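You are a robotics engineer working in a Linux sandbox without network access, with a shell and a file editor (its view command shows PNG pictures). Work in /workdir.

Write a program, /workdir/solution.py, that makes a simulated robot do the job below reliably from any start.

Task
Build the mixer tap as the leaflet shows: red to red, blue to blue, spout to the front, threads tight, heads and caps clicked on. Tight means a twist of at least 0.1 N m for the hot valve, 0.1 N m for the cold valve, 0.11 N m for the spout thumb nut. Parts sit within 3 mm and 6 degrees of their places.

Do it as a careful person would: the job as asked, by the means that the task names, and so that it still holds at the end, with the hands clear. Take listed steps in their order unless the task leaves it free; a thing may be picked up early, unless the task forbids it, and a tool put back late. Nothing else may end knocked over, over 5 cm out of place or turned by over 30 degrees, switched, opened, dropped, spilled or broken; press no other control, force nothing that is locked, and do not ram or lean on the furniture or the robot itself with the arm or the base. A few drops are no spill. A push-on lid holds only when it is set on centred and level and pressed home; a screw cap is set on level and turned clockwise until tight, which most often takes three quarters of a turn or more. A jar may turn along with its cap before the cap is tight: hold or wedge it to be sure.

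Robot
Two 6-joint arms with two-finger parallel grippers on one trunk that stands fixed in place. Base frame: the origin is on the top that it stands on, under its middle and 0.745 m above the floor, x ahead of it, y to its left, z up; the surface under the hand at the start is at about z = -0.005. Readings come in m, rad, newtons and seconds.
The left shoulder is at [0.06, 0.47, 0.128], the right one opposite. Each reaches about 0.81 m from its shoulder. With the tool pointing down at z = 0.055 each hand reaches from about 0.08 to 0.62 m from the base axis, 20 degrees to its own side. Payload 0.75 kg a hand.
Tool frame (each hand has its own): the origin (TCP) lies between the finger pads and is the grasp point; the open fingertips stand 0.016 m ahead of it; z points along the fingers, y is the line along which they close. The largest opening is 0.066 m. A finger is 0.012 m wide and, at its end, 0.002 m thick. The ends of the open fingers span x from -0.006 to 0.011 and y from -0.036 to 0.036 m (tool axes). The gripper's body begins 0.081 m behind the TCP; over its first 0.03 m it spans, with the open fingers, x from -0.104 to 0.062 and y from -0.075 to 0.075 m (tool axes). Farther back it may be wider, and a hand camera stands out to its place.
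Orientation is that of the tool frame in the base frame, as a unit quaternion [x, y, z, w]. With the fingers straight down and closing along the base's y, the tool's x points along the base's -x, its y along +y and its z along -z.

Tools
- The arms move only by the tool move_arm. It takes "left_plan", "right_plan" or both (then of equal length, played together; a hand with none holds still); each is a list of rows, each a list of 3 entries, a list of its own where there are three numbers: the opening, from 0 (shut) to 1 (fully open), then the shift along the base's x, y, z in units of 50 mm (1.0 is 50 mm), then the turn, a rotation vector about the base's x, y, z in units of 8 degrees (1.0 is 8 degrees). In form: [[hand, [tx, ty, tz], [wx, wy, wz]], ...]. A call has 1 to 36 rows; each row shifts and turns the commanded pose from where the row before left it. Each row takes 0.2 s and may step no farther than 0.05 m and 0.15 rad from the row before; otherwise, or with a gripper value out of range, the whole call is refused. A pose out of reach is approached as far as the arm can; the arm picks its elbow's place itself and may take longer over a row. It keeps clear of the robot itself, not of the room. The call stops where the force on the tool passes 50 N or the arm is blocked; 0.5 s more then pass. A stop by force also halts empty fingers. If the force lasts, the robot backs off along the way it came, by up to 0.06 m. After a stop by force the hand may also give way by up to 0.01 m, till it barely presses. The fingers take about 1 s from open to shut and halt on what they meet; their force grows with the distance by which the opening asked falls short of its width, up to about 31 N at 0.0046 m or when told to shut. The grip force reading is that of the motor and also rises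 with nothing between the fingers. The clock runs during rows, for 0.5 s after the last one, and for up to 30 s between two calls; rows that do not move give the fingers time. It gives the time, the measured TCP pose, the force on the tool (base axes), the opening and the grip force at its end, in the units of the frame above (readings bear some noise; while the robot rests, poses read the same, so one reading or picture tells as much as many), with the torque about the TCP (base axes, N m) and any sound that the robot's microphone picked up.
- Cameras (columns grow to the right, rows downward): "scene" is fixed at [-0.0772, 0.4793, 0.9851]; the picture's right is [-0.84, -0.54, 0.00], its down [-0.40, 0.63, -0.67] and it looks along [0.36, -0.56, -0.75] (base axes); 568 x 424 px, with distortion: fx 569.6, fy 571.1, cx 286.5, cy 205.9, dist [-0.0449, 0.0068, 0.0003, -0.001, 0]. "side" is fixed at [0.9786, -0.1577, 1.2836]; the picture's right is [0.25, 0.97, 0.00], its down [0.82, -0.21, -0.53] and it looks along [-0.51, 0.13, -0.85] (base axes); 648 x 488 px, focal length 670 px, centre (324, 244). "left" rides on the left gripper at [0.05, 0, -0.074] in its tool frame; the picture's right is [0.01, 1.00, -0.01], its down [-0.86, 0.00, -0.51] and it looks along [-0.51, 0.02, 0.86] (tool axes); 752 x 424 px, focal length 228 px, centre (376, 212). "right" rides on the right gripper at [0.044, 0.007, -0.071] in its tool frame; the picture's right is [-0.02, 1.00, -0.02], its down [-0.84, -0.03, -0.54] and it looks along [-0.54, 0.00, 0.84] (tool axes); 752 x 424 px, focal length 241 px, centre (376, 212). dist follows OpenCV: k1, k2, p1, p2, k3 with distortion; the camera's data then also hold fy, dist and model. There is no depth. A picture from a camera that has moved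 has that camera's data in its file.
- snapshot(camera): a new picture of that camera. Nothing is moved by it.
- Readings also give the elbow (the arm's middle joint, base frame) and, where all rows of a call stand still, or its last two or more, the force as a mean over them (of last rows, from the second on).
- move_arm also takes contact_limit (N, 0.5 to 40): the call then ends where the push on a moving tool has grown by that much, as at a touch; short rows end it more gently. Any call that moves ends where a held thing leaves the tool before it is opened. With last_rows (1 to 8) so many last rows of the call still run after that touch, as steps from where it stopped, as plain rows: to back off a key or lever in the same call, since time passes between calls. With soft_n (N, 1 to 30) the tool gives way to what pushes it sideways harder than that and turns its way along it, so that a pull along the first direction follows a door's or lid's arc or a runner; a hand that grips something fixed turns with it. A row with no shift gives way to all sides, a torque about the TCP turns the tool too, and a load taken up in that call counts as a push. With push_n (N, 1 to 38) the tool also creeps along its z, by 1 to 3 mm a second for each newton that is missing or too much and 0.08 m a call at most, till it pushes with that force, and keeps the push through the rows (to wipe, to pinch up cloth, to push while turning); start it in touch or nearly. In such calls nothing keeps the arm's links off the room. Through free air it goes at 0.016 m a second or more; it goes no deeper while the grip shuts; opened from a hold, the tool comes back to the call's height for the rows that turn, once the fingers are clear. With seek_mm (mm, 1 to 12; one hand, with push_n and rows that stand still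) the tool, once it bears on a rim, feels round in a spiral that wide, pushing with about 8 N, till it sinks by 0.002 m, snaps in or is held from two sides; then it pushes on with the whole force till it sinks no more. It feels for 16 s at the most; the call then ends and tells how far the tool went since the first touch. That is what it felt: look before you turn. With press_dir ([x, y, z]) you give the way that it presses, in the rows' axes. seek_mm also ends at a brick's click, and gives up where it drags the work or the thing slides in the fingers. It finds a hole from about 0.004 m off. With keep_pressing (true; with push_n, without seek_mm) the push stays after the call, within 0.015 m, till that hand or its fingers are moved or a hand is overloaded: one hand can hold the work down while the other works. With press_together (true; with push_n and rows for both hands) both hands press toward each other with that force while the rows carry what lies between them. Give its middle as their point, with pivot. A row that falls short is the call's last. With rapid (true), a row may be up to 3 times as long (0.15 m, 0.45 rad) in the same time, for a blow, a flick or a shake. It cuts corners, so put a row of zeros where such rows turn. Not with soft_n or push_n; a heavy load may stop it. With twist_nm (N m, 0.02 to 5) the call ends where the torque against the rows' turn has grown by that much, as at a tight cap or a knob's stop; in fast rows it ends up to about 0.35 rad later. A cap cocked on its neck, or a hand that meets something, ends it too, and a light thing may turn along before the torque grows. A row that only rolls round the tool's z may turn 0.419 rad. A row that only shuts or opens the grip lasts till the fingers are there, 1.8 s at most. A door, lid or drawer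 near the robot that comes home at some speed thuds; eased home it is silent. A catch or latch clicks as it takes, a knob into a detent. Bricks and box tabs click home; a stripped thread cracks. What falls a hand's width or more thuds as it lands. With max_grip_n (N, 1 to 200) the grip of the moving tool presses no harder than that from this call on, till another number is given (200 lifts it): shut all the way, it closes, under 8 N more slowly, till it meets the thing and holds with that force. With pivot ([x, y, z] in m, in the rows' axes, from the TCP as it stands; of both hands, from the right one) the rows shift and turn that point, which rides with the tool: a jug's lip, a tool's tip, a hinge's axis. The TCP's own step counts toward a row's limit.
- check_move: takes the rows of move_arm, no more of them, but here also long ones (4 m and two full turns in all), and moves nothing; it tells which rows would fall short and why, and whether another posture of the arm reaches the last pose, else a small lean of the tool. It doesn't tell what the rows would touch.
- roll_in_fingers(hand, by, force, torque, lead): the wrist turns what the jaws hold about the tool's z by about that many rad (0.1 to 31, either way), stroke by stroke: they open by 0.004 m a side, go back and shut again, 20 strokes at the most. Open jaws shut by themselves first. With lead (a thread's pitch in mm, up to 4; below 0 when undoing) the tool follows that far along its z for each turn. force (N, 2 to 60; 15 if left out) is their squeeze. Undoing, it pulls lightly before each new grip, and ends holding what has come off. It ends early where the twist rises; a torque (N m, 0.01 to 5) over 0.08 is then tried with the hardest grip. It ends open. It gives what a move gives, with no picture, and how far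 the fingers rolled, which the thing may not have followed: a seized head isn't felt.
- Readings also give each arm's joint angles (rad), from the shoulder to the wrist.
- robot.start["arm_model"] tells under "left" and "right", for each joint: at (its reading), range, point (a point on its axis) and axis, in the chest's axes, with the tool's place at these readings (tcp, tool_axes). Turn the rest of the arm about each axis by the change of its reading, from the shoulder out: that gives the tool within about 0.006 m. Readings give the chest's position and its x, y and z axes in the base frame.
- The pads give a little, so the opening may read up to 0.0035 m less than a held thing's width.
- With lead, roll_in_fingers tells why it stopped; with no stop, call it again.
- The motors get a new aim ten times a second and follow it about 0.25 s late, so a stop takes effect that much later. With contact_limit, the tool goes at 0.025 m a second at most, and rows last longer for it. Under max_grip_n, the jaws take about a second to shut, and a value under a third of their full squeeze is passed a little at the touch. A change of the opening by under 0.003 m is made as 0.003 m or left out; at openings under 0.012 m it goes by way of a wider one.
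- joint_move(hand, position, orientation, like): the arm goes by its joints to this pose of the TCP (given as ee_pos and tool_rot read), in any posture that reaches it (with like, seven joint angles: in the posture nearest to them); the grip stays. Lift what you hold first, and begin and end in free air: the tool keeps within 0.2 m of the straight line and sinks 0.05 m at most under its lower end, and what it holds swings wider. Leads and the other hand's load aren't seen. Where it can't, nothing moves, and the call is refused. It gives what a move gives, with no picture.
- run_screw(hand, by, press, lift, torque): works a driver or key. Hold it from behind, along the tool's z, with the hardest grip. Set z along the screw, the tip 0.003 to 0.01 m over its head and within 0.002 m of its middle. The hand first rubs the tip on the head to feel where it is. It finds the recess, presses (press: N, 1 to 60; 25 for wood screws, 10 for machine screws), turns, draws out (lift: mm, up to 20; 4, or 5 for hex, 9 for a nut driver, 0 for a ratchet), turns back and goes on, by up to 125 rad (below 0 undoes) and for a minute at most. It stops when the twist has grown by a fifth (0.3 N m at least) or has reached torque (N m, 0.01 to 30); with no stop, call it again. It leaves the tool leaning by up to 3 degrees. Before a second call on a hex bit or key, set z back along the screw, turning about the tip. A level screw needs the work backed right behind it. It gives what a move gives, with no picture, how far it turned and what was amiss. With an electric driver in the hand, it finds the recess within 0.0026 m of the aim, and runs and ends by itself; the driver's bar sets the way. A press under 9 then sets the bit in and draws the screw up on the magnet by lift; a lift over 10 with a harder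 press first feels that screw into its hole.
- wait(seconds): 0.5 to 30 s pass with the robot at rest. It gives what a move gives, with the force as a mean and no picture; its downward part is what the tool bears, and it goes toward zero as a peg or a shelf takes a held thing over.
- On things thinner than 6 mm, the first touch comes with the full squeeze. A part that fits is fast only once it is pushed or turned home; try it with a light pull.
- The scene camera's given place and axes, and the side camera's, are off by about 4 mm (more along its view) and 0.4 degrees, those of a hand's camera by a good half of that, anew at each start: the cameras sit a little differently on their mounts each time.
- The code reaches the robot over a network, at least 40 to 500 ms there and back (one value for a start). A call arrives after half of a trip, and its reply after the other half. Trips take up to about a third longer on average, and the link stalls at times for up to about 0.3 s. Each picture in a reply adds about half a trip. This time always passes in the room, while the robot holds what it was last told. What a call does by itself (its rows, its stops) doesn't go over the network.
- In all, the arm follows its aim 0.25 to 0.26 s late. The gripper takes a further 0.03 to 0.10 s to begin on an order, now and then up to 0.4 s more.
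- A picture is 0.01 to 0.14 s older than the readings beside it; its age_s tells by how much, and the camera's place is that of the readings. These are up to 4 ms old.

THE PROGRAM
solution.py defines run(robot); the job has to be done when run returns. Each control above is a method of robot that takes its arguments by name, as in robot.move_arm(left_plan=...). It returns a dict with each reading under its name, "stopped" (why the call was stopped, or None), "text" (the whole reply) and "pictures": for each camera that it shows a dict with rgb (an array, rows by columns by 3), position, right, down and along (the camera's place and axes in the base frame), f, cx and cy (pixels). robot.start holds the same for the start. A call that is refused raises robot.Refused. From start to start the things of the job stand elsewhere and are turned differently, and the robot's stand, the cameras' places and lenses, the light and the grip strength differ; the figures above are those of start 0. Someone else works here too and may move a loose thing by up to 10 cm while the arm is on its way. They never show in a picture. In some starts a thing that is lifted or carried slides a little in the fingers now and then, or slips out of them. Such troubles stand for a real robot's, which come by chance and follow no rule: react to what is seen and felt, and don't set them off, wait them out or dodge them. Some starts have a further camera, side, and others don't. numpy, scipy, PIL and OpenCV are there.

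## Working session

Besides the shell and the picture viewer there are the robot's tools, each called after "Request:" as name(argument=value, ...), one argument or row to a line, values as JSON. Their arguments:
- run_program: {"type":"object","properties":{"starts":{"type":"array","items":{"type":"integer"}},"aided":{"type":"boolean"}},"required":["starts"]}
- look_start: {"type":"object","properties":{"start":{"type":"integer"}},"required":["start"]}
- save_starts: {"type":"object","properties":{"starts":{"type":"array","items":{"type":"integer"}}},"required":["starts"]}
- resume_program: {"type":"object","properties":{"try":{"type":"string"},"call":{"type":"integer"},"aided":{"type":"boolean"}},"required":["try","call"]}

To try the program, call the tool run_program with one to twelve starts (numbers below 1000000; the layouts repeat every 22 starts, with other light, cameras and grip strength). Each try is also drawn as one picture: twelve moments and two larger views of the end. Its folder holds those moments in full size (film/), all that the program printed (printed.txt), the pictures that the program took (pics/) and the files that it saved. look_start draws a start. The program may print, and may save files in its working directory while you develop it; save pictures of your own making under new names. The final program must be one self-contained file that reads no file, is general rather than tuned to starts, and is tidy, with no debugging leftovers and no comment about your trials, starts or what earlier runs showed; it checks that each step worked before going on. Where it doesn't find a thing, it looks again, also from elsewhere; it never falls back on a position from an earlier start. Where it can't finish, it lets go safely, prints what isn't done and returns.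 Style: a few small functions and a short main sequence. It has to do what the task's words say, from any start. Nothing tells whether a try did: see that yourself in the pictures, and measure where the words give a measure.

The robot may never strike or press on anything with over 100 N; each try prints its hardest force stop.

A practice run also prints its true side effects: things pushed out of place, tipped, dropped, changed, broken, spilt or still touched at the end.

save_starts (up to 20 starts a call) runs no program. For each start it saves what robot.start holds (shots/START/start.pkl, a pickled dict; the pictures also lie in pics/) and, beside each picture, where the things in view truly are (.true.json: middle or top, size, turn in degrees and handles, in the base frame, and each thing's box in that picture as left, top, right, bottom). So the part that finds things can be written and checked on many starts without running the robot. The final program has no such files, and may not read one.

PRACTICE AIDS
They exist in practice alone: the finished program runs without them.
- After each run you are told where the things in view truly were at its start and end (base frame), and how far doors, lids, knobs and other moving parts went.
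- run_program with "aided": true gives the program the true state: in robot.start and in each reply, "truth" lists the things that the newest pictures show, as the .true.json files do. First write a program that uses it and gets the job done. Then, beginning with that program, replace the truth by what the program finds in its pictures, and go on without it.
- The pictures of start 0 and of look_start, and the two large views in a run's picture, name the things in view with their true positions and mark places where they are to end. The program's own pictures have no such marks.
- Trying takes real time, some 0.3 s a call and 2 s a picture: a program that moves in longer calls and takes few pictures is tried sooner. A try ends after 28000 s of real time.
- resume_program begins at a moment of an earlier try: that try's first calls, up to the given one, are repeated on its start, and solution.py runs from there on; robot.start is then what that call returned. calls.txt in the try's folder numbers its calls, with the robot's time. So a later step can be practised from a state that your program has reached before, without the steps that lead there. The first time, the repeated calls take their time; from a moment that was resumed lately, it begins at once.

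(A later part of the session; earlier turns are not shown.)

```bash
cd /workdir && cat src/30_view.py src/40_arm.py
```

```text
# ---------------------------------------------------------------- pictures

def camera_pose(picture):
    axes = np.array([picture[name] for name in ("right", "down", "along")]).T
    return pose(np.array(picture["position"]) * 1000, Rotation.from_matrix(axes).as_rotvec())


class View:
    """A picture with its camera's pose T."""

    def __init__(self, picture, T):
        self.T = T
        self.focal = np.array([picture["f"], picture.get("fy", picture["f"])])
        self.centre = np.array([picture["cx"], picture["cy"]]) - 0.5
        self.bend = picture.get("dist", (0, 0))
        self.rgb = cv2.GaussianBlur(picture["rgb"].astype(np.float32), (0, 0), 0.8)
        self.log = np.log(self.rgb + 24)
        self.clear = np.pad(np.ones(np.array(self.rgb.shape[:2]) - 6, np.uint8), 3)
        self.gradients = {}

    def pixels(self, local):
        flat = local[..., :2] / np.maximum(local[..., 2:], 1)
        if self.bend[0]:
            r2 = np.minimum((flat ** 2).sum(-1, keepdims=True), 1)
            flat = flat * (1 + self.bend[0] * r2 + self.bend[1] * r2 ** 2)
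        return np.clip(flat * self.focal + self.centre, -9e3, 9e3)

    def at(self, image, uv):
        u, v = np.moveaxis(np.rint(uv).astype(int), -1, 0)
        return image[v.clip(0, image.shape[0] - 1), u.clip(0, image.shape[1] - 1)]

    def sample(self, image, points):
        return self.at(image, self.pixels(apply(inv(self.T), points)))

    def cover(self, local):
        """Marks what lies behind the hull of these points (camera frame) as hidden."""
        cv2.fillConvexPoly(self.clear, cv2.convexHull(self.pixels(local).round().astype(np.int32)), 0)

    def project(self, edges, T):
        """Pixels, outward normals and lengths of the edges of a thing at pose (or poses) T."""
        T = inv(self.T) @ T
        uv, ahead, outside = (self.pixels(apply(T, edges[:, :3] + step)) for step in (0, edges[:, 3:6], edges[:, 6:9]))
        length = norm(ahead - uv, axis=-1) + 1e-9
        normal = (ahead - uv)[..., ::-1] * (1, -1) / length[..., None]
        return uv, normal * np.sign((normal * (outside - uv)).sum(-1, keepdims=True)), length

    def edges(self, bodies, others, frame, spacing=3):
        """The bodies' edges that show, about `spacing` pixels apart, in the given frame."""
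        rows, eye = [], self.T[:3, 3]
        for shape, T in bodies:
            local, M = contour(shape, apply(inv(T), eye)), inv(frame) @ T
            rows.append(np.c_[apply(M, local[:, :3]), local[:, 3:6] @ M[:3, :3].T, local[:, 6:9] @ M[:3, :3].T, local[:, 9:]])
        rows = np.vstack(rows)
        uv, _, length = self.project(rows, frame)
        rows = rows[(self.at(self.clear, uv) > 0) & (np.diff(np.cumsum(length) // spacing, prepend=0) > 0)]
        return rows[~hidden(apply(frame, rows[:, :3]), eye, [*bodies, *others])]

    def scores(self, edges, poses, blur):
        """For each of some like poses, how well the picture bears out the edges: 0 for not at all, at most 1."""
        if blur not in self.gradients:
            soft = cv2.GaussianBlur(self.log, (0, 0), blur) * np.hypot(blur, 1) / 10
            self.gradients[blur] = np.dstack([cv2.Sobel(soft, -1, k, 1 - k) * self.clear[..., None] for k in (1, 0)])
        result, cue = [], edges[:, 9:].astype(np.float32)
        nu, nv = self.project(edges, poses[len(poses) // 2])[1].astype(np.float32).T[..., None]
        for batch in np.array_split(inv(self.T) @ poses, len(poses) * len(edges) // 100000 + 1):
            du, dv = np.split(self.at(self.gradients[blur], self.pixels(apply(batch, edges[:, :3]))), 2, -1)
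            across, along = du * nu + dv * nv, du * nv - dv * nu
            power, stray, tint = (np.einsum("...i,...i", a, b) for a, b in ((across, across), (along, along), (across, cue)))
            score = np.maximum(power - 3 * stray, 0) / (power + 0.001) * np.where(cue.any(1), np.tanh(-tint / 0.02), 1)
            result.append(score.sum(-1) / max(len(edges), 12))
        return np.concatenate(result)

    def paint(self, colour, place, known):
        """A mask of where the colour shows round a place, but not on known things."""
        mask = ((self.log @ colour - 0.17) / 0.15).clip(0, 1) * self.clear
        (rows, columns), eye = np.nonzero(mask), self.T[:3, 3]
        rays = np.c_[(np.c_[columns, rows] - self.centre) / self.focal, np.ones(len(rows))] @ self.T[:3, :3].T
        points = eye + rays * (rays @ (place - eye) / (rays ** 2).sum(1))[:, None]
        near = norm(points - place, axis=1) < 45
        near[near] = ~hidden(points[near] + rays[near] * 25, eye, [body for body in known if not body[0].boxes])
        mask[rows, columns] *= near
        return mask

    def overlaps(self, shape, colour, mask, poses):
        """For each of some like poses, how well the shape's faces of that colour cover the mask: 0 to 1."""
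        T = inv(self.T) @ poses[len(poses) // 2]
        points = np.vstack([RING * (radius - max(up - top, 0)) + Z * min(up, top) for radius, foot, top, cue in shape.solids
                            if cue == colour for up in np.arange(foot + 0.4, top + radius, 0.8)])
        points, grain = points[~hidden(apply(T, points), np.zeros(3), [(shape, T)])], max(1, self.focal[0] / T[2, 3])
        points = points[np.unique(self.pixels(apply(T, points)) // grain @ (1, 1e4), return_index=True)[1]]
        return 2 * self.sample(mask, apply(poses, points)).sum(1) / (len(points) + mask.sum() / grain ** 2 + 1)

    def search(self, edges, T, spread):
        """The pose round T that the picture bears out best."""
        def scatter(count, share):
            return poses_of(RANDOM.multivariate_normal(np.zeros(6), spread, count, "ignore") * share)

        edges, best, share = edges[::len(edges) // 120 + 1], T[None], 1.3
        span = np.median(norm(self.project(edges, T @ scatter(30, 1))[0] - self.project(edges, T)[0], axis=-1))
        while span * share > 1:
            count = int(np.clip(15 * (span * share) ** 2, 400, 8000))
            poses = np.insert(best[RANDOM.integers(len(best), size=count)] @ scatter(count, share), count // 2, best[0], 0)
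            best = poses[np.argsort(-self.scores(edges, poses, int(np.clip(span * share / 3, 1, 3))))[:12]]
            share /= 2.2
        return best[0]

    def match(self, edges, T, reach):
        """The nearest strong edge across each modelled one: pixel, normal and weight."""
        uv, normal, _ = self.project(edges, T)
        offsets = np.arange(-reach - 1.5, reach + 1.6, 0.5)
        spots = (uv[:, None] + offsets[:, None] * normal[:, None]).astype(np.float32)
        rgb = cv2.remap(self.rgb, spots, None, cv2.INTER_CUBIC, borderMode=cv2.BORDER_REPLICATE).clip(0) + 24
        step = norm(rgb[:, 3:-1] - rgb[:, 1:-3], axis=2)
        before, here, after = step[:, :-2], step[:, 1:-1], step[:, 2:]
        change, cue = np.log(rgb[:, :-6] / rgb[:, 6:]), edges[:, None, 9:]
        agree = np.where(cue.any(2), np.tanh((change * cue).sum(2) / 0.06).clip(0), 1)
        strength = np.tanh((norm(change, axis=2) - 0.05) / 0.25).clip(0) * agree * ((here > before) & (here >= after))
        best = np.arange(len(uv)), (strength * here ** 0.25 * np.exp(-(offsets[3:-3] / reach) ** 2)).argmax(1)
        shift = offsets[3:-3] + 0.25 * ((after - before) / np.maximum(2 * here - before - after, 1e-6)).clip(-1, 1)
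        return uv + shift[best][:, None] * normal, normal, strength[best]

    def fit(self, edges, T, expected, spread):
        """Pulls the pose T onto the picture: pose, what the picture tells of it, and the share of edges found."""
        points, stiffness = edges[:, :3], inv(spread)
        moves = np.array([np.broadcast_to(a, points.shape) for a in np.eye(3)] + [np.cross(a, points) for a in np.eye(3)])
        for reach in (5, 4, 3, 2, 2):
            found, normal, strength = self.match(edges, T, reach)
            uv = self.pixels(apply(inv(self.T) @ T, points))
            J = ((self.pixels(apply(inv(self.T) @ T, points + 1e-4 * moves)) - uv) * normal).sum(2).T / 1e-4
            gap, strayed, change = ((found - uv) * normal).sum(1), twist(inv(expected) @ T), np.zeros(6)
            for _ in range(4):
                close = 1 / (1 + ((gap - J @ change) * 3 / reach) ** 2)
                weighted = J.T * strength * close * 0.5
                change = np.linalg.solve(weighted @ J + stiffness, weighted @ gap - stiffness @ strayed)
            T = T @ pose(change[:3], change[3:])
        return T, weighted @ J, np.mean(np.minimum(3 * strength, 1) * close)

    def track(self, bodies, others, T, spread):
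        """Where the frame T, which carries the bodies, truly is: as `fit` gives it."""
        edges = self.edges(bodies, others, T)
        if len(edges) >= 15:
            found = self.search(edges, T, spread)
            edges = self.edges([(shape, found @ inv(T) @ place) for shape, place in bodies], others, found)
            if len(edges) >= 15:
                return self.fit(edges, found, T, spread)
        return T, np.zeros((6, 6)), 0.0


# ---------------------------------------------------------------- arms

TIPS = 16.4                 # the tool's frame here lies at the fingertips, this far ahead of the TCP
UPPER, CRANK, FORE, HAND = np.hypot(60, 300), np.arctan2(60, 300), 300, 200 + TIPS
LOWEST = np.array([-3.0, -1.75, 0.42, -2.9, -1.75, -2.85])
HIGHEST = np.array([3.0, 1.17, 3.0, 2.9, 2.12, 2.85])
PARKED = np.array([0, -0.33, 1.6, 0, 1.87, 0])
DOWN = spin(Y, np.pi)
WIDE = 66
BLADE = np.array([(-3.3, -0.8, 1), (8.7, -0.8, 1), (8.7, 3, 1), (-23, 4.5, -55), (20, 4.5, -55), (20, 27, -55)])
KNUCKLE = np.array([(23, 8, -55), (23, 70, -52), (-25, 5, -70), (19, 70, -76), (-25, 70, -76)])
BODY = np.array([*product(range(-45, 41, 17), (-75, -60, -45, 45, 60, 75), (-97, -115, -135)),
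                 *product(np.linspace(-104, 62, 11), (-30, 0, 30), (-97, -135)),
                 *product((40, 62), (-20, 0, 20), (-85,)), *product((-25, 25), (-25, 25), range(-160, -260, -25))])


def forearm(side, q):
    return pose((60, 470 * side, 128), Z * q[0]) @ spin(Y, q[1]) @ pose((60, 0, 300), Y * q[2]) @ pose(Z * FORE)


def fingertips(side, q):
    return forearm(side, q) @ spin(Z, q[3]) @ spin(Y, q[4]) @ pose(Z * HAND, Z * q[5])


def joints(side, T, like):
    """The joint angles for the fingertips' pose T in the base frame, with the wrist's posture nearest to `like`."""
    x, y, z = apply(T, -Z * HAND) - (60, 470 * side, 128)
    bend = np.arccos(np.clip((x * x + y * y + z * z - UPPER ** 2 - FORE ** 2) / (2 * UPPER * FORE), -1, 1))
    shoulder = np.arctan2(np.hypot(x, y), z) - np.arctan2(FORE * np.sin(bend), UPPER + FORE * np.cos(bend))
    q = [np.arctan2(y, x), shoulder - CRANK, bend + CRANK]
    R = inv(forearm(side, q)) @ T
    roll = like[3] + wrap(np.arctan2(R[1, 2], R[0, 2]) - like[3], np.pi)
    R = spin(Z, -roll) @ R
    return np.array([*q, roll, np.arctan2(R[0, 2], R[2, 2]), like[5] + wrap(np.arctan2(R[1, 0], R[1, 1]) - like[5])])


def gripper(opening):
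    """Points on the outside of the fingers and the gripper's body."""
    finger = np.array([(x, opening / 2 + y, -z) for z in (0, 6, 13, 22, 33, 45, 58, 72)
                       for x in np.linspace(-2.3 - 0.3 * z, 7.7 + 0.2 * z, 3) for y in (1 + 0.2 * z, 2.4 + 0.45 * z)])
    return np.vstack([finger, finger * (1, -1, 1), BODY])


def on_board(state, T):
    """A pose in the base frame, given in the board's; the state begins with the board's place, heading and size."""
    T = inv(pose(state[:3], Z * state[3])) @ T
    T[:3, 3] /= state[4]
    return T


class Arm:
    """One arm. Its joints read off by errors that the bench learns, and trail their aim by sag and friction."""
    OFFSET = np.array([0.02, 0.012, 0.015, 0.04, 0.04, 0.05])
    DRIFT = np.array([0.0015, 0.003, 0.004, 0.003, 0.003, 0.003])
    MOUNT = np.array([1.5, 1.5, 3, 0.004, 0.004, 0.004])
    FRICTION = np.array([0.0045, 0.009, 0.007, 0.0025, 0.0025, 0.005])

    def __init__(self, bench, name, side):
        self.bench, self.name, self.side = bench, name, side
        self.offset, self.drift, self.shift = np.arange(18).reshape(3, 6) + (5 if side > 0 else 23)
        self.signs = np.array([-side, 1, 1, -side, 1, -side])
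        self.sag = np.array([0, 0.014, 0.008, 0, 0, 0])
        self.read(bench.robot.start)
        self.aim, self.seen, self.jaws, self.load, self.mount = self.q, self.q, WIDE, None, None

    def read(self, reply):
        """Takes the joints from a reply; the TCP's place is read more finely than they are."""
        q = np.delete(reply[self.name + "_joint angles"], 2) * self.signs
        miss = apply(inv(fingertips(self.side, q)), np.array(reply[self.name + "_ee_pos"]) * 1000) + Z * TIPS
        self.q = q + np.linalg.pinv(slopes(lambda v: fingertips(self.side, v) @ pose(-Z * TIPS), q)[:3]) @ miss
        self.opening, self.reply = reply[self.name + "_opening"] * 1000, reply

    def call(self, control, **arguments):
        self.read(getattr(self.bench.robot, control)(**arguments))

    def frame(self, state, q):
        return fingertips(self.side, q + state[self.offset] + state[self.drift])

    def tool(self, q=None):
        return on_board(self.bench.state, self.frame(self.bench.state, self.q if q is None else q))

    def lens(self, state):
        return self.mount @ pose(*state[self.shift].reshape(2, 3))

    def solve(self, T, like=np.zeros(6)):
        state = self.bench.state
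        T = pose(state[:3], Z * state[3]) @ pose(T[:3, 3] * (state[4] - 1)) @ T
        return joints(self.side, T, like) - state[self.offset] - state[self.drift]

    def reach(self, T, like):
        """Like `solve`, but the tool leans outward where the arm is too short for it."""
        q = self.solve(T, like)
        for angle in np.arange(1, 60) * DEG:
            if q[2] > LOWEST[2]:
                break
            across = spin(Z, q[0] - self.bench.state[3])[:3, 1]
            q = self.solve(pose(T[:3, 3], -across * angle) @ pose(-T[:3, 3]) @ T, like)
        return np.clip(q, LOWEST - 0.1, HIGHEST + 0.05)

    def play(self, aims, **options):
        rows, last = [], fingertips(self.side, self.aim) @ pose(-Z * TIPS)
        for aim in aims:
            T = fingertips(self.side, aim) @ pose(-Z * TIPS)
            shift, turn = (T - last)[:3, 3] / 50, twist(T @ inv(last))[3:] / (8 * DEG)
            count = int(max(norm(shift), norm(turn))) + 1
            rows += [[float(self.jaws / WIDE), (shift / count).tolist(), (turn / count).tolist()]] * count
            last = T
        for first in range(0, len(rows), 36):
            self.call("move_arm", **{self.name + "_plan": rows[first:first + 36]}, **options)
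            if self.reply["stopped"]:
                self.aim = self.q - self.sag
                if "left the tool" not in self.reply["stopped"]:
                    raise Trouble(self.reply["stopped"])
                return self.play(np.linspace(self.aim, aims[-1], 8)[1:])  # soft parts cause this stop too
        self.aim = aims[-1]

    def follow(self, path, free=True):
        """Leads the joints along a path, making up for their sag and friction."""
        aims, way = [], np.zeros(6)
        for last, q in zip([self.q, *path], path):
            way = (way + (q - last) / 0.002).clip(-1, 1)
            aims.append(q - self.sag + way * self.FRICTION)
        self.play([*aims, aims[-1]])
        if free and np.abs(self.q - path[-1]).max() < 0.04:
            self.sag += 0.6 * (self.q - path[-1])

    def swing(self, q):
        """Goes by the joints through free air, which also makes the aim known again."""
        for aim in np.linspace(self.q, q, int(np.abs(q - self.q).max() / 1.3) + 2)[1:] - self.sag:
            T = fingertips(self.side, aim) @ pose(-Z * TIPS)
            try:
                self.call("joint_move", hand=self.name, position=(T[:3, 3] / 1000).tolist(),
                          orientation=Rotation.from_matrix(T[:3, :3]).as_quat().tolist(),
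                          like=np.insert(aim * self.signs, 2, 0).tolist())
            except self.bench.robot.Refused:
                self.play(np.linspace(self.aim, aim, 16))
            self.aim = aim

    def glide(self, T, step=20, free=True):
        """Moves the tool straight to T and slows down at the end."""
        start, path = self.tool(), [self.q]
        change = twist(inv(start) @ T)
        count = int(max(norm(change[:3]) / step, norm(change[3:]) / 0.1)) + 1
        for share in (*np.arange(1, count) / count, 1 - 0.3 / count, 1):
            path.append(self.reach(start @ pose(*change.reshape(2, 3) * share), path[-1]))
        self.follow(path[1:], free)

    def nudge(self, shift, **options):
        """Shifts the aim without turning it, which the joints follow most smoothly."""
        shift, T = apply(spin(Z, self.bench.state[3]), shift), fingertips(self.side, self.aim)
        self.play([joints(self.side, pose(shift * share) @ T, self.aim) for share in (0.55, 0.85, 1)], **options)

    def inch(self, shift, free=True):
        """Moves the tool by a small shift; the aim goes farther, to take up the slack of friction."""
        J, before, order = np.kron(np.eye(2), self.tool()[:3, :3]) @ slopes(self.tool, self.q), self.q, shift
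        slack = 0.75 * self.FRICTION
        for _ in range(12):
            strain = (self.aim + self.sag - self.q).clip(-slack, slack) + np.linalg.pinv(J)[:, :3] @ order
            order = order + 0.6 * (shift - J[:3] @ (strain - strain.clip(-slack, slack)))
        self.nudge(order)
        strain = self.aim + self.sag - self.q
        moved = self.q - before - (self.q - before).clip(-0.001, 0.001)
        self.sag += free * ((strain + 3 * moved).clip(-self.FRICTION, self.FRICTION) - strain)

    def creep(self, goal, within):
        """Goes down to a point in short steps and corrects sideways as it goes."""
        held_up = 0
        for _ in range(16):
            miss = goal - self.tool()[:3, 3]
            if held_up > 6 or miss[2] > -0.5 and norm(miss[:2]) < within:
                break
            drop = np.clip(-miss[2] - 2 * max(norm(miss[:2]) - within, 0), 0, 3)
            self.inch(np.r_[(0.65 * miss[:2]).clip(-2.5, 2.5), -drop])
            held_up = max(0, held_up + self.tool()[2, 3] - (goal[2] - miss[2] - drop))

    def sink(self, height, give):
        """Goes straight down to a height, or until something holds the tool `give` above its aim."""
        held_up = 0
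        while held_up < give and self.tool()[2, 3] > height + 0.4:
            before = self.tool()[2, 3]
            self.inch(-Z * min(before - height, 5), free=False)
            held_up = max(0, held_up + self.tool()[2, 3] - max(height, before - 5))
        if held_up > 2:
            self.nudge(Z * held_up)

    def clearance(self, tools, opening, bodies, load=None):
        points = gripper(opening) / self.bench.state[4]
        if load:
            points = np.vstack([points, apply(load.in_hand, skin(load.shape))])
        return distance(apply(np.array(tools), points), bodies).min()

    def travel(self, q):
        """Goes to these joint angles over whatever stands in the way, and no higher than it must."""
        ends, bodies = [(self.tool(), self.q), (self.tool(q), q)], self.bench.obstacles(self.load)
        for height in range(int(min(260, *(T[2, 3] for T, _ in ends))), 280, 20):
            up, over = (self.reach(pose(Z * max(height - T[2, 3], 0)) @ T, like) for T, like in ends)
            way = np.linspace(up, over, int(np.abs(over - up).max() / 0.04) + 2)
            if self.clearance([self.tool(v) for v in way], self.opening, bodies, self.load) > 20:
                break
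        if height > ends[0][0][2, 3]:
            self.glide(self.tool(up))
        self.swing(over)
        self.glide(ends[1][0])

    def grip(self, opening, **options):
        self.jaws = opening
        self.play([self.aim] * 2, **options)

    def look(self):
        """Takes a picture with the hand's camera and learns from it where the hand truly is."""
        picture = self.bench.robot.snapshot(camera=self.name)["pictures"][self.name]
        view = View(picture, None)
        if self.mount is None:
            self.mount = inv(fingertips(self.side, self.q)) @ camera_pose(picture)
            self.bench.learn(View(picture, None), self.lens, [(finger_shape(WIDE + 0.2), pose())], [])
        miss = twist(inv(fingertips(self.side, self.q) @ self.mount) @ camera_pose(picture)) * (1, 1, 1, 500, 500, 500)
        J = slopes(lambda q: fingertips(self.side, q) @ self.mount, self.q).T * (1, 1, 1, 500, 500, 500)
        self.q = self.q + np.linalg.solve(J @ J.T + 2500 * np.eye(6), J @ miss)
        for hull, side in product((BLADE, KNUCKLE), (1, -1)):
            view.cover(apply(inv(self.lens(self.bench.state)), (hull + Y * self.opening / 2) * (1, side, 1)))
        self.bench.fade(self.drift, self.DRIFT, 0.95 * np.exp(-norm(self.q - self.seen)))
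        self.seen = self.q
        view.located = self.bench.learn(view, lambda state: on_board(state, self.frame(state, self.q) @ self.lens(state)),
                                        FIXED, self.bench.loose())
        return view
```

```bash
cd /workdir && cat src/50_bench.py src/60_parts.py
```

```text
# ---------------------------------------------------------------- the bench

def find_board(picture):
    """The board's place, heading and size, from the wood's colour in a fixed camera's picture; and how well it fits."""
    view = View(picture, camera_pose(picture))
    ground = np.moveaxis(np.mgrid[-100:720:4, -600:600:4, 7:8], 0, -1)[:, :, 0]
    warmth = view.sample(view.log @ WARM, ground)
    warmth = (warmth - np.median(warmth)).clip(0, 0.4).astype(np.float32) * view.sample(view.clear, ground)
    patch = np.moveaxis(np.mgrid[-220:221:4, -360:361:4, :1], 0, -1)[:, :, 0]
    found = []
    for turn, size in product(np.arange(-20, 21) * DEG, np.arange(0.9, 1.11, 0.02)):
        outline = floor(apply(spin(Z, -turn), patch) / (size + 0.005)).astype(np.float32)
        _, score, _, (column, row) = cv2.minMaxLoc(cv2.matchTemplate(warmth, outline, cv2.TM_CCOEFF_NORMED))
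        found.append((score, [*ground[row, column] - patch[0, 0], turn, size]))
    return max(found)


class Bench:
    """What is known of the board's pose, the arms' errors and the parts."""

    def __init__(self, robot, parts):
        self.robot, self.parts = robot, parts
        self.arms = [Arm(self, "left", 1), Arm(self, "right", -1)]
        self.state = np.r_[0, 0, 0, 0, 1, np.zeros(36)]
        self.spread = np.diag(np.r_[10, 12, 5, DEG, 0.015, np.tile(np.r_[Arm.OFFSET, Arm.DRIFT, Arm.MOUNT], 2)] ** 2)

    def loose(self, but=None):
        return [(part.shape, part.pose) for part in self.parts if part.pose is not None and part is not but]

    def obstacles(self, but=None):
        robot = [(MAST, pose()), (PEDESTAL, pose((60, 470, 0))), (PEDESTAL, pose((60, -470, 0)))]
        return [*FIXED, (ROOM, pose()), *[(shape, on_board(self.state, T)) for shape, T in robot], *self.loose(but)]

    def make_way(self, but=None):
        for arm in self.arms:
            if arm is not but and np.abs(arm.q - PARKED).max() > 0.15:
                arm.travel(PARKED)

    def survey(self, arm):
        """Pictures of one arm's half of the bench."""
        self.make_way(arm)
        for x, y, turn in ((-20, 120, -75), (-130, 200, -10), (-20, 300, -90), (120, 200, -165)):
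            arm.travel(arm.reach(pose((x, y * arm.side, 200), Z * turn * DEG * arm.side) @ DOWN, PARKED))
            view = arm.look()
            if view.located:
                yield view

    def fade(self, entries, size, kept):
        """Lets some entries of the state wander, as they do with an arm's posture."""
        self.state[entries] *= kept
        self.spread[entries] *= kept
        self.spread[:, entries] *= kept
        self.spread[entries, entries] += (1 - kept ** 2) * size ** 2

    def learn(self, view, camera, bodies, others):
        """Corrects the state so that the bodies, seen from camera(state), lie where the view shows them."""
        view.T = camera(self.state)
        H = -slopes(camera, self.state)
        spread = H @ self.spread @ H.T
        found, information, quality = view.track(bodies, others, view.T, spread)
        if quality > 0.45:
            P, expected = self.spread, self.state
            for _ in range(2):
                surprise = twist(inv(view.T) @ found @ inv(view.T) @ camera(self.state)) + H @ (self.state - expected)
                self.state = expected + P @ H.T @ np.linalg.solve(spread, surprise)
            self.spread = kalman(self.state, P, H, surprise, information)[1]
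            view.T = camera(self.state)
        return quality > 0.45


# ---------------------------------------------------------------- finding the parts

UPRIGHT = [pose()]
LYING = [spin(Z, way * DEG) @ spin(Y, tilt * DEG) for way in range(0, 360, 15) for tilt in (62, 88, 103)]
TIPPED = [spin(Z, way * DEG) @ spin(Y, tilt * DEG) for tilt in range(20, 181, 20)
          for way in np.linspace(0, 360, int(16 * np.sin(tilt * DEG)) + 1, endpoint=False)]


@dataclass(eq=False)
class Part:
    name: str
    shape: Shape
    seat: np.ndarray            # its pose in the finished tap
    rise: float                 # how far above the seat it comes free
    hold: float                 # the height on its axis at which it is gripped
    depth: float                # how far the fingertips reach beyond that
    width: float
    pinch: float = 8
    colour: tuple = None
    peg: np.ndarray = None      # its pose on the board's peg for it
    rests: list = field(default_factory=lambda: UPRIGHT)
    pose: np.ndarray = None
    in_hand: np.ndarray = None


def kit():
    """The parts in the leaflet's order."""
    sides = (("hot", RED, 1), ("cold", BLUE, -1))
    return [*(Part(f"{name} seal", SEAL, pose((0, 90 * side, 94.3)), 3, 2, 3.5, 37.6, 4, peg=pose((-100, 100 * side, 8)))
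              for name, colour, side in sides),
            *(Part(f"{name} valve", valve_shape(colour), pose((0, 90 * side, 83.5)), 14, 25.5, 6, 29, 8, colour, rests=LYING)
              for name, colour, side in sides),
            *(Part(f"{name} shroud", SHROUD, pose((0, 90 * side, 98.5)), 45, 12, 7, 42.5) for name, colour, side in sides),
            *(Part(f"{name} head", head_shape(colour), pose((0, 90 * side, 122)), 22, 13, 7, 47, 8, colour)
              for name, colour, side in sides),
            *(Part(f"{name} cap", cap_shape(colour), pose((0, 90 * side, 150)), 4, 10, 4, 22, 8, colour)
              for name, colour, side in sides),
            Part("bearing", BEARING, pose(Z * 89.6), 57, 2.5, 4, 38.2, 4, peg=pose((-50, -262, 8))),
            Part("spout", SPOUT, pose(Z * 94.6), 52, 26, 9, 36.4, 8, peg=pose((100, 64, 0), Z * np.pi / 2)),
            Part("thumb nut", NUT, pose(Z * 134), 12, 9, 6, 33)]


def spots(bench, views):
    """Places with edges all ways round that no known thing accounts for, the clearest first."""
    ground = np.moveaxis(np.mgrid[-330.0:330:3, -480:480:3, :1], 0, -1).reshape(-1, 3)
    ground[:, 2] = floor(ground) + 12
    known, tensor, weights = bench.obstacles(), 0, 1e-6
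    for view in views:
        shown = view.sample(cv2.erode(view.clear, np.ones((5, 5))), ground) > 0
        shown[shown] = ~hidden(ground[shown], view.T[:3, 3], known)
        weight = (shown * (200 / norm(ground - view.T[:3, 3], axis=1)) ** 4).reshape(220, -1)
        top = view.sample(cv2.GaussianBlur(view.log, (0, 0), 1), ground).reshape(220, -1, 3)
        dx, dy = np.gradient(top, axis=(0, 1))
        products = np.dstack([(a * b).sum(2) for a, b in ((dx, dx), (dx, dy), (dy, dy))])
        tensor += products / (products[..., ::2].sum(2, keepdims=True) + 0.03) * weight[..., None]
        weights += weight
    xx, xy, yy = cv2.split(cv2.GaussianBlur(tensor / (weights + 0.03)[..., None], (0, 0), 5))
    roundness = (xx + yy - np.hypot(xx - yy, 2 * xy)) / 2
    peaks = (roundness == cv2.dilate(roundness, np.ones((9, 9)))) & (roundness > 0.07)
    peaks = np.flatnonzero(peaks.ravel() & (distance(ground, known) > 1))
    return ground[peaks[np.argsort(-roundness.flat[peaks])[:16]]]


def nearest_views(views, place, known):
    """The views that show the ground round this place, the best first."""
    def worth(view):
        points = place + RING[::6] * 18
        shown = view.sample(view.clear, points) & ~hidden(points, view.T[:3, 3], known)
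        return (shown.mean() - 0.5) / norm(view.T[:3, 3] - place) ** 2

    return sorted((view for view in views if worth(view) > 0), key=worth, reverse=True)


def refine(shape, T, spread, views, known):
    """The pose near T that fits all the views."""
    for view in views[::-1]:
        found, information, quality = view.track([(shape, T)], known, T, spread)
        if quality > 0.3:
            T, spread = found, inv(inv(spread) + information) + doubt(T, (0.5, 0.5, 0.5), (1, 1, 1))
    return T


def recognise(part, place, turns, views, known):
    """Poses in which the part may rest at this place, each with how well the views bear it out."""
    def likeness(poses, blur, others):
        T = poses[len(poses) // 2]
        scores = [view.scores(view.edges([(part.shape, T)], others, T), poses, blur) for view in views[:2]]
        return np.mean(scores + [view.overlaps(part.shape, part.colour, mask, poses) for view, mask in zip(views, masks)], 0)

    views = nearest_views(views, place, known)[:3]
    masks = [view.paint(part.colour, place, known) for view in views[:2] if part.colour]
    if not views or masks and np.sum(masks) < 20:
        return []
    grid, guesses = np.mgrid[-24:25:2.5, -24:25:2.5, :1, :1, :1, :1].reshape(6, -1).T, []
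    for turn in turns:
        poses = resting(part.shape, poses_of(grid) @ pose(place) @ turn @ pose(-skin(part.shape).mean(0)))
        scores = likeness(poses, 2, [])
        guesses.append((scores.max(), poses[scores.argmax()]))
    found = [refine(part.shape, T, doubt(T, (2, 2, 2), [2 + 8 * (len(turns) > 1)] * 3), views, known)
             for _, T in sorted(guesses, key=lambda guess: -guess[0])[:8]]
    return [(likeness(T[None], 1, known)[0], T) for T in found if distance(apply(T, skin(part.shape)), known).min() > -5]


def identify(bench, part, places, views, turns):
    """The best pose for the part at any of the places, and how well it fits."""
    known = bench.obstacles()
    return max((fit for place in places[distance(places, known) > 1] for fit in recognise(part, place, turns, views, known)),
               key=lambda fit: fit[0], default=(0, None))


def take_stock(bench):
    """Looks over the whole bench and finds the parts that lie about."""
    views = [view for arm in bench.arms for view in bench.survey(arm)]
    for part in bench.parts:
        part.pose = part.peg
    places = spots(bench, views)
    for part in sorted(bench.parts, key=lambda part: (not part.colour, len(part.rests), -part.width)):
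        if part.pose is None:
            part.pose = identify(bench, part, places, views, part.rests)[1]
```

```bash
cd /workdir && cat src/70_work.py dev/x3.py dev/debug.py
```

```text
# ---------------------------------------------------------------- handling the parts

def awkwardness(arm, T, rise, opening, bodies):
    """How badly the tool's pose T suits the arm, which comes down to it by `rise`; and the joint angles for it."""
    costs = []
    for roll in (-1.5, 1.5):
        q = arm.solve(T, PARKED + np.eye(6)[3] * roll)
        both = np.array([q, arm.solve(pose(Z * rise) @ T, q)])
        beyond = np.maximum(LOWEST + (0, 0, 0.1, 0, 0, 0) - both, both - HIGHEST).clip(0).sum()
        costs.append((150 * beyond + 30 * (0.5 - np.abs(both[:, 4])).clip(0).max() + 0.15 * (q[3] ** 2 + q[5] ** 2), q))
    cost, q = min(costs, key=lambda pair: pair[0])
    if cost < 40:
        points = gripper(opening) / arm.bench.state[4]
        cost += 0.3 * np.exp(-distance(apply(T, points), bodies) / (1.5 - 0.03 * points[:, 2])).clip(0, 100).sum()
    return cost + 30 * T[2, 1] ** 2 + (lean(T @ arm.mount @ DOWN) / (55 * DEG)) ** 2, q


def stance(arm, part, T, in_hand, rise):
    """The best of the tool's poses round the axis of the part at T: its cost and joint angles."""
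    bodies = arm.bench.obstacles(part)
    return min((awkwardness(arm, T @ spin(Z, turn * DEG) @ inv(in_hand), rise, part.width + 12, bodies)
                for turn in ([0] if part.shape.boxes else range(0, 360, 15))), key=lambda pair: pair[0])


def levelled(T):
    """The same pose of a round part, with its y axis level."""
    return T @ spin(Z, np.arctan2(T[2, 1], T[2, 0])) if lean(T) > 10 * DEG else pose(T[:3, 3], Z * heading(T))


def plan(bench, part):
    """The arm and the grasp that serve best both to pick the part up and to fit it."""
    options = []
    for arm, tilt, turn in product(bench.arms, range(-100, 101, 10), range(0, 360, 15) if part.shape.boxes else [0]):
        in_hand = pose((2.5, 0, -part.depth), Y * tilt * DEG) @ DOWN @ pose(-Z * part.hold, Z * turn * DEG)
        if abs(abs(tilt) - lean(part.pose) / DEG) < 55 and distance(gripper(part.width), [(Shape(boxes=part.shape.boxes), in_hand)]).min() > 3:
            (first, q), (second, _) = (stance(arm, part, levelled(part.pose), in_hand, 30),
                                       stance(arm, part, part.seat, in_hand, part.rise + 10))
            options.append((first + second + 0.1 * abs(abs(tilt) - lean(part.pose) / DEG) / part.depth ** 0.5, arm, in_hand, q))
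    return min(options, key=lambda option: option[0])


def facing(T, like):
    """The pose T of a round part, spun about its axis to be most like another."""
    return T @ spin(Z, heading(inv(T) @ like))


def sight(arm, part, shifts, turns):
    """Looks at a part that lies about, and corrects its pose."""
    view, T = arm.look(), part.pose
    found, _, quality = view.track([(part.shape, T)], arm.bench.obstacles(part), T, doubt(T, shifts, turns))
    if quality < 0.3:
        raise Trouble("it is not where it was")
    part.pose = found


def approach(arm, part, in_hand, q):
    """Brings the open fingers round a part."""
    def grasp():
        T = levelled(part.pose)
        turn = heading(inv(T) @ planned @ in_hand) * (not part.shape.boxes)
        return T @ spin(Z, turn - wrap(turn, np.pi) * (lean(T) > DEG)) @ inv(in_hand)

    planned, loose = arm.tool(q), 1 + 2 * (lean(part.pose) > 10 * DEG)
    arm.bench.make_way(arm)
    arm.jaws = WIDE
    arm.travel(arm.reach(pose(Z * 20) @ planned @ pose(-Z * 35), q))
    sight(arm, part, (4, 4, 1), [loose] * 3)
    arm.jaws = min(WIDE, part.width + 16)
    arm.glide(pose(Z * 22) @ grasp())
    sight(arm, part, (1.5, 1.5, 0.7), [loose / 2] * 3)
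    arm.glide(pose(Z * 8) @ grasp())
    arm.creep(grasp()[:3, 3], 1)


def pick(arm, part, in_hand):
    arm.grip(part.width * arm.bench.state[4] - part.pinch, max_grip_n=200)
    part.in_hand, arm.load = inv(arm.tool()) @ facing(part.pose, arm.tool() @ in_hand), part
    part.in_hand[1, 3] -= apply(part.in_hand, Z * part.hold)[1]
    start = arm.tool()
    for _ in range(4 * (part.peg is not None)):
        arm.inch(np.r_[0.6 * (start - arm.tool())[:2, 3], 2.5])
    arm.glide(pose(Z * 45) @ start, 6)
    part.pose = None


def inspect(arm, part, shift, turn):
    """Looks how the part sits in the fingers."""
    view, tool = arm.look(), arm.tool()
    T = tool @ part.in_hand @ pose(Z * part.hold)
    found, _, quality = view.track([(part.shape, tool @ part.in_hand)], [], T,
                                   doubt(part.in_hand, (shift, 0.4, shift), (turn / 2, turn, turn / 2)))
    if quality < 0.3:
        raise Trouble("it left the fingers")
    part.in_hand = inv(tool) @ found @ pose(-Z * part.hold)


def place(arm, part):
    def over(height):
        seat = part.seat if part.shape.boxes else facing(part.seat, planned @ part.in_hand)
        return pose(Z * height) @ seat @ inv(part.in_hand)

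    def down_to(height):
        return part.seat[:3, 3] + Z * height - arm.tool()[:3, :3] @ part.in_hand[:3, 3]

    inspect(arm, part, 1, 3)
    q = stance(arm, part, part.seat, part.in_hand, part.rise + 10)[1]
    planned = arm.tool(q)
    arm.travel(arm.reach(over(part.rise + 35), q))
    inspect(arm, part, 1, 2)
    arm.glide(over(part.rise + 12))
    arm.creep(down_to(part.rise + 6), 1.5)
    inspect(arm, part, 0.5, 1)
    arm.creep(down_to(part.rise + 0.5), 0.5)
    arm.sink(down_to(0)[2], 6)


def let_go(arm, part):
    part.pose, arm.load = arm.tool() @ part.in_hand, None
    arm.grip(min(WIDE, arm.opening + 16))
    arm.glide(pose(Z * 20) @ arm.tool() @ pose(-Z * 20), free=False)


def tighten(bench, part, torque):
    in_hand = pose(-Z * part.depth) @ DOWN @ pose(-Z * part.hold)
    (_, q), arm = min(((stance(arm, part, part.seat, in_hand, 30), arm) for arm in bench.arms), key=lambda pair: pair[0][0])
    approach(arm, part, in_hand, q)
    arm.grip(arm.jaws, max_grip_n=200)
    for _ in range(6):
        arm.call("roll_in_fingers", hand=arm.name, by=4, force=15, torque=torque, lead=1.5)
        arm.look();tell(part.name)
    arm.jaws = min(WIDE, part.width + 16)
    arm.aim = arm.q
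    arm.grip(arm.jaws)
    arm.glide(pose(Z * 45) @ arm.tool(), free=False)


def do(bench,part):
    try:
        _, arm, in_hand, q = plan(bench, part)
        approach(arm, part, in_hand, q); pick(arm, part, in_hand)
        place(arm, part); arm.look(); tell(part.name.split()[-1])
        let_go(arm, part); arm.look(); tell(part.name.split()[-1])
    except Trouble as e:
        log('TROUBLE', e); tell(part.name.split()[-1]); arm.grip(WIDE); arm.load = None
    return arm
def run(robot):
    bench = Bench(robot, kit())
    bench.state[:5] = find_board(robot.start['pictures']['scene'])[1]
    take_stock(bench)
    do(bench,bench.parts[0]);do(bench,bench.parts[1])
    part=bench.parts[3];arm=do(bench,part)
    q=arm.solve(part.seat@pose(Z*25)@DOWN,PARKED);q[5]=-2.2;T=arm.tool(q)
    arm.jaws=46
    arm.travel(arm.reach(pose(Z*45)@T,q)); arm.look()
    E5=np.eye(6)[5]
    for force in (8,8,8,16,200):
        arm.glide(pose(Z*7)@T); arm.look(); arm.creep(T[:3,3],1.5)
        arm.grip(0,max_grip_n=force)
        for k in range(14 if force==8 else 5):
            arm.play([arm.aim+E5*.1*j for j in (1,2,3)])
            log('roll q5 %.2f'%arm.q[5],'d %.0f'%((arm.aim-arm.q)[5]*1e3),arm.reply['right_ft_torque'][2],'open %.1f'%arm.opening,arm.reply['right_gripper_force'],arm.tool()[:3,3])
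        arm.look();tell('cold valve')
        arm.grip(46); arm.follow(np.linspace(arm.q,arm.solve(pose(Z*20)@T,q),12)[1:])


# ================= practice only
import pickle, time, traceback
np.set_printoptions(precision=1, suppress=True, linewidth=220)
_LOG = open('log.txt', 'w'); _T0 = time.time(); _N = dict(pic=0, call=0, t=0); _TRUTH = {}; _MOVES = []
def log(*a): print('%4d %5.0fs' % (_N['call'], _N['t']), *a, file=_LOG, flush=True)
def P6(T): t = twist(T); return '[%.1f %.1f %.1f | %.1f %.1f %.1f]' % (*t[:3], *t[3:] / DEG)
def PA(T): return 'none' if T is None else '[%.1f %.1f %.1f lean %.1f to %.0f]' % (*T[:3, 3], lean(T) / DEG, np.arctan2(T[1, 2], T[0, 2]) / DEG)
class Spy:
    def __init__(s, r): s._r = r; s.start = r.start; s.Refused = r.Refused
    def __getattr__(s, n):
        def f(**k):
            _N['call'] += 1
            try: r = getattr(s._r, n)(**k)
            except s.Refused as e: log('REFUSED', n, e); raise
            odd = [l for l in r['text'].split('\n') if not l.startswith(('time_s', 'left_', 'right_', 'chest', 'left joints allow', 'right joints allow'))]
            _N['t'] = r.get('time_s', _N['t'])
            if (odd or r['stopped']) and n != 'snapshot': log('   !', n, r['stopped'], odd)
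            if n == 'snapshot': _TRUTH['t'] = r.get('truth'); _TRUTH['pic'] = r['pictures'][k['camera']]
            return r
        return f
def wrapm(cls, name):
    def deco(f):
        g = globals() if cls is None else None
        old = g[name] if g else getattr(cls, name)
        new = lambda *a, **k: f(old, *a, **k)
        if g: g[name] = new
        else: setattr(cls, name, new)
    return deco
@wrapm(View, 'track')
def _(old, v, b, o, T, S):
    r = old(v, b, o, T, S); v.info = (inv(T) @ r[0], r[2]); return r
@wrapm(Arm, 'look')
def _(old, a):
    v = old(a); _N['pic'] += 1; v.n = _N['pic']; v.truth = _TRUTH['t']
    pic = dict(_TRUTH['pic']); pic['rgb'] = cv2.imencode('.jpg', pic['rgb'][:, :, ::-1], [cv2.IMWRITE_JPEG_QUALITY, 98, cv2.IMWRITE_JPEG_SAMPLING_FACTOR, cv2.IMWRITE_JPEG_SAMPLING_FACTOR_444])[1]
    pickle.dump(dict(pic=pic, T=v.T, clear=np.packbits(v.clear), located=v.located, truth=v.truth, state=a.bench.state.copy(), tool=a.tool(), arm=a.name, q=a.q,
                     opening=a.opening, poses=[p.pose for p in a.bench.parts]), open('v%03d.pkl' % v.n, 'wb'))
    log('  look', v.n, a.name, 'q %.2f' % v.info[1], P6(v.info[0]), 'tool', a.tool()[:3, 3])
    return v
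_run = run
def run(robot):
    pickle.dump({k: v for k, v in robot.start.items() if k != 'pictures'}, open('start.pkl', 'wb'))
    try: _run(Spy(robot))
    except Exception: log('CRASH', traceback.format_exc())
    finally: pickle.dump(_MOVES, open('moves.pkl', 'wb')); log('END real %.0f s, cpu %.0f s' % (time.time() - _T0, time.process_time()))
def true_board(truth):
    b=[t for t in truth if t['name']=='mixer body'][0];s=b['size'][0]/.2338
    return np.array([b['centre'][0]*1e3,b['centre'][1]*1e3,b['centre'][2]*1e3-75.2*s,(b['yaw']+90)*DEG,s])
def tell(word):
    T = _TRUTH.get('t') or []
    if any(t['name'] == 'mixer body' for t in T): _TRUTH['b'] = true_board(T)
    for t in T:
        if t['name'].endswith(word) and 'b' in _TRUTH:
            c = on_board(_TRUTH['b'], pose(np.array(t['centre']) * 1e3))[:3, 3]
            log('  TRUE', t['name'], c, 'foot %.1f' % (c[2] - t['size'][2] * 500 / _TRUTH['b'][4]), 'tilt', t['tilt'], 'yaw', t['yaw'], {k: v for k, v in t.items() if k not in ('name', 'centre', 'size', 'yaw', 'tilt', 'foot_top_z', 'box')})
@wrapm(View, 'track')
def _(old, v, *a):
    r = old(v, *a); _TRUTH['q'] = r[2]; return r
@wrapm(None, 'plan')
def _(old, b, p):
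    t = time.time(); r = old(b, p); log('PLAN', p.name, PA(p.pose), 'cost %.1f' % r[0], r[1].name, 'hand', PA(DOWN @ r[2]), 'q', r[3], '%.1fs' % (time.time() - t)); return r
@wrapm(None, 'sight')
def _(old, a, p, *r):
    T = p.pose
    try: return old(a, p, *r)
    finally: log('  sight', PA(T), '->', PA(p.pose), 'q %.2f' % _TRUTH['q'])
@wrapm(None, 'inspect')
def _(old, a, p, *r):
    T = p.in_hand
    try: return old(a, p, *r)
    finally:
        log('  inspect', PA(DOWN @ T), '->', PA(DOWN @ p.in_hand), 'q %.2f' % _TRUTH['q'], 'open %.1f' % a.opening, 'at', PA(a.tool() @ p.in_hand))
        f = 'v%03d.pkl' % _N['pic']; d = pickle.load(open(f, 'rb')); d['poses'][a.bench.parts.index(p)] = a.tool() @ p.in_hand; pickle.dump(d, open(f, 'wb'))
_TRAIL = []
@wrapm(Arm, 'nudge')
def _(old, a, *r, **k):
    q0, a0, l0 = a.q, a.aim, a.sag.copy(); x = old(a, *r, **k); _TRAIL.append(a.tool()[:3, 3]); _MOVES.append((a.side, _N['call'], q0, a0, a.aim, a.q, l0)); return x
@wrapm(Arm, 'creep')
def _(old, a, g, *r, **k):
    _TRAIL[:] = [a.tool()[:3, 3]]; x = old(a, g, *r, **k); log('  creep', ' | '.join('%.1f %.1f %.1f' % tuple(p - g) for p in _TRAIL)); return x
@wrapm(Arm, 'grip')
def _(old, a, *r, **k):
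    old(a, *r, **k); log('  grip', '%.1f' % r[0], k, '-> %.1f' % a.opening, a.reply[a.name + '_gripper_force'], 'tool', a.tool()[:3, 3], 'scale %.3f' % a.bench.state[4])
@wrapm(Arm, 'sink')
def _(old, a, h, *r, **k):
    g = np.r_[a.tool()[:2, 3], h]; _TRAIL[:] = [a.tool()[:3, 3]]; x = old(a, h, *r, **k); log('  sink', ' | '.join('%.1f %.1f %.1f' % tuple(p - g) for p in _TRAIL)); return x
```

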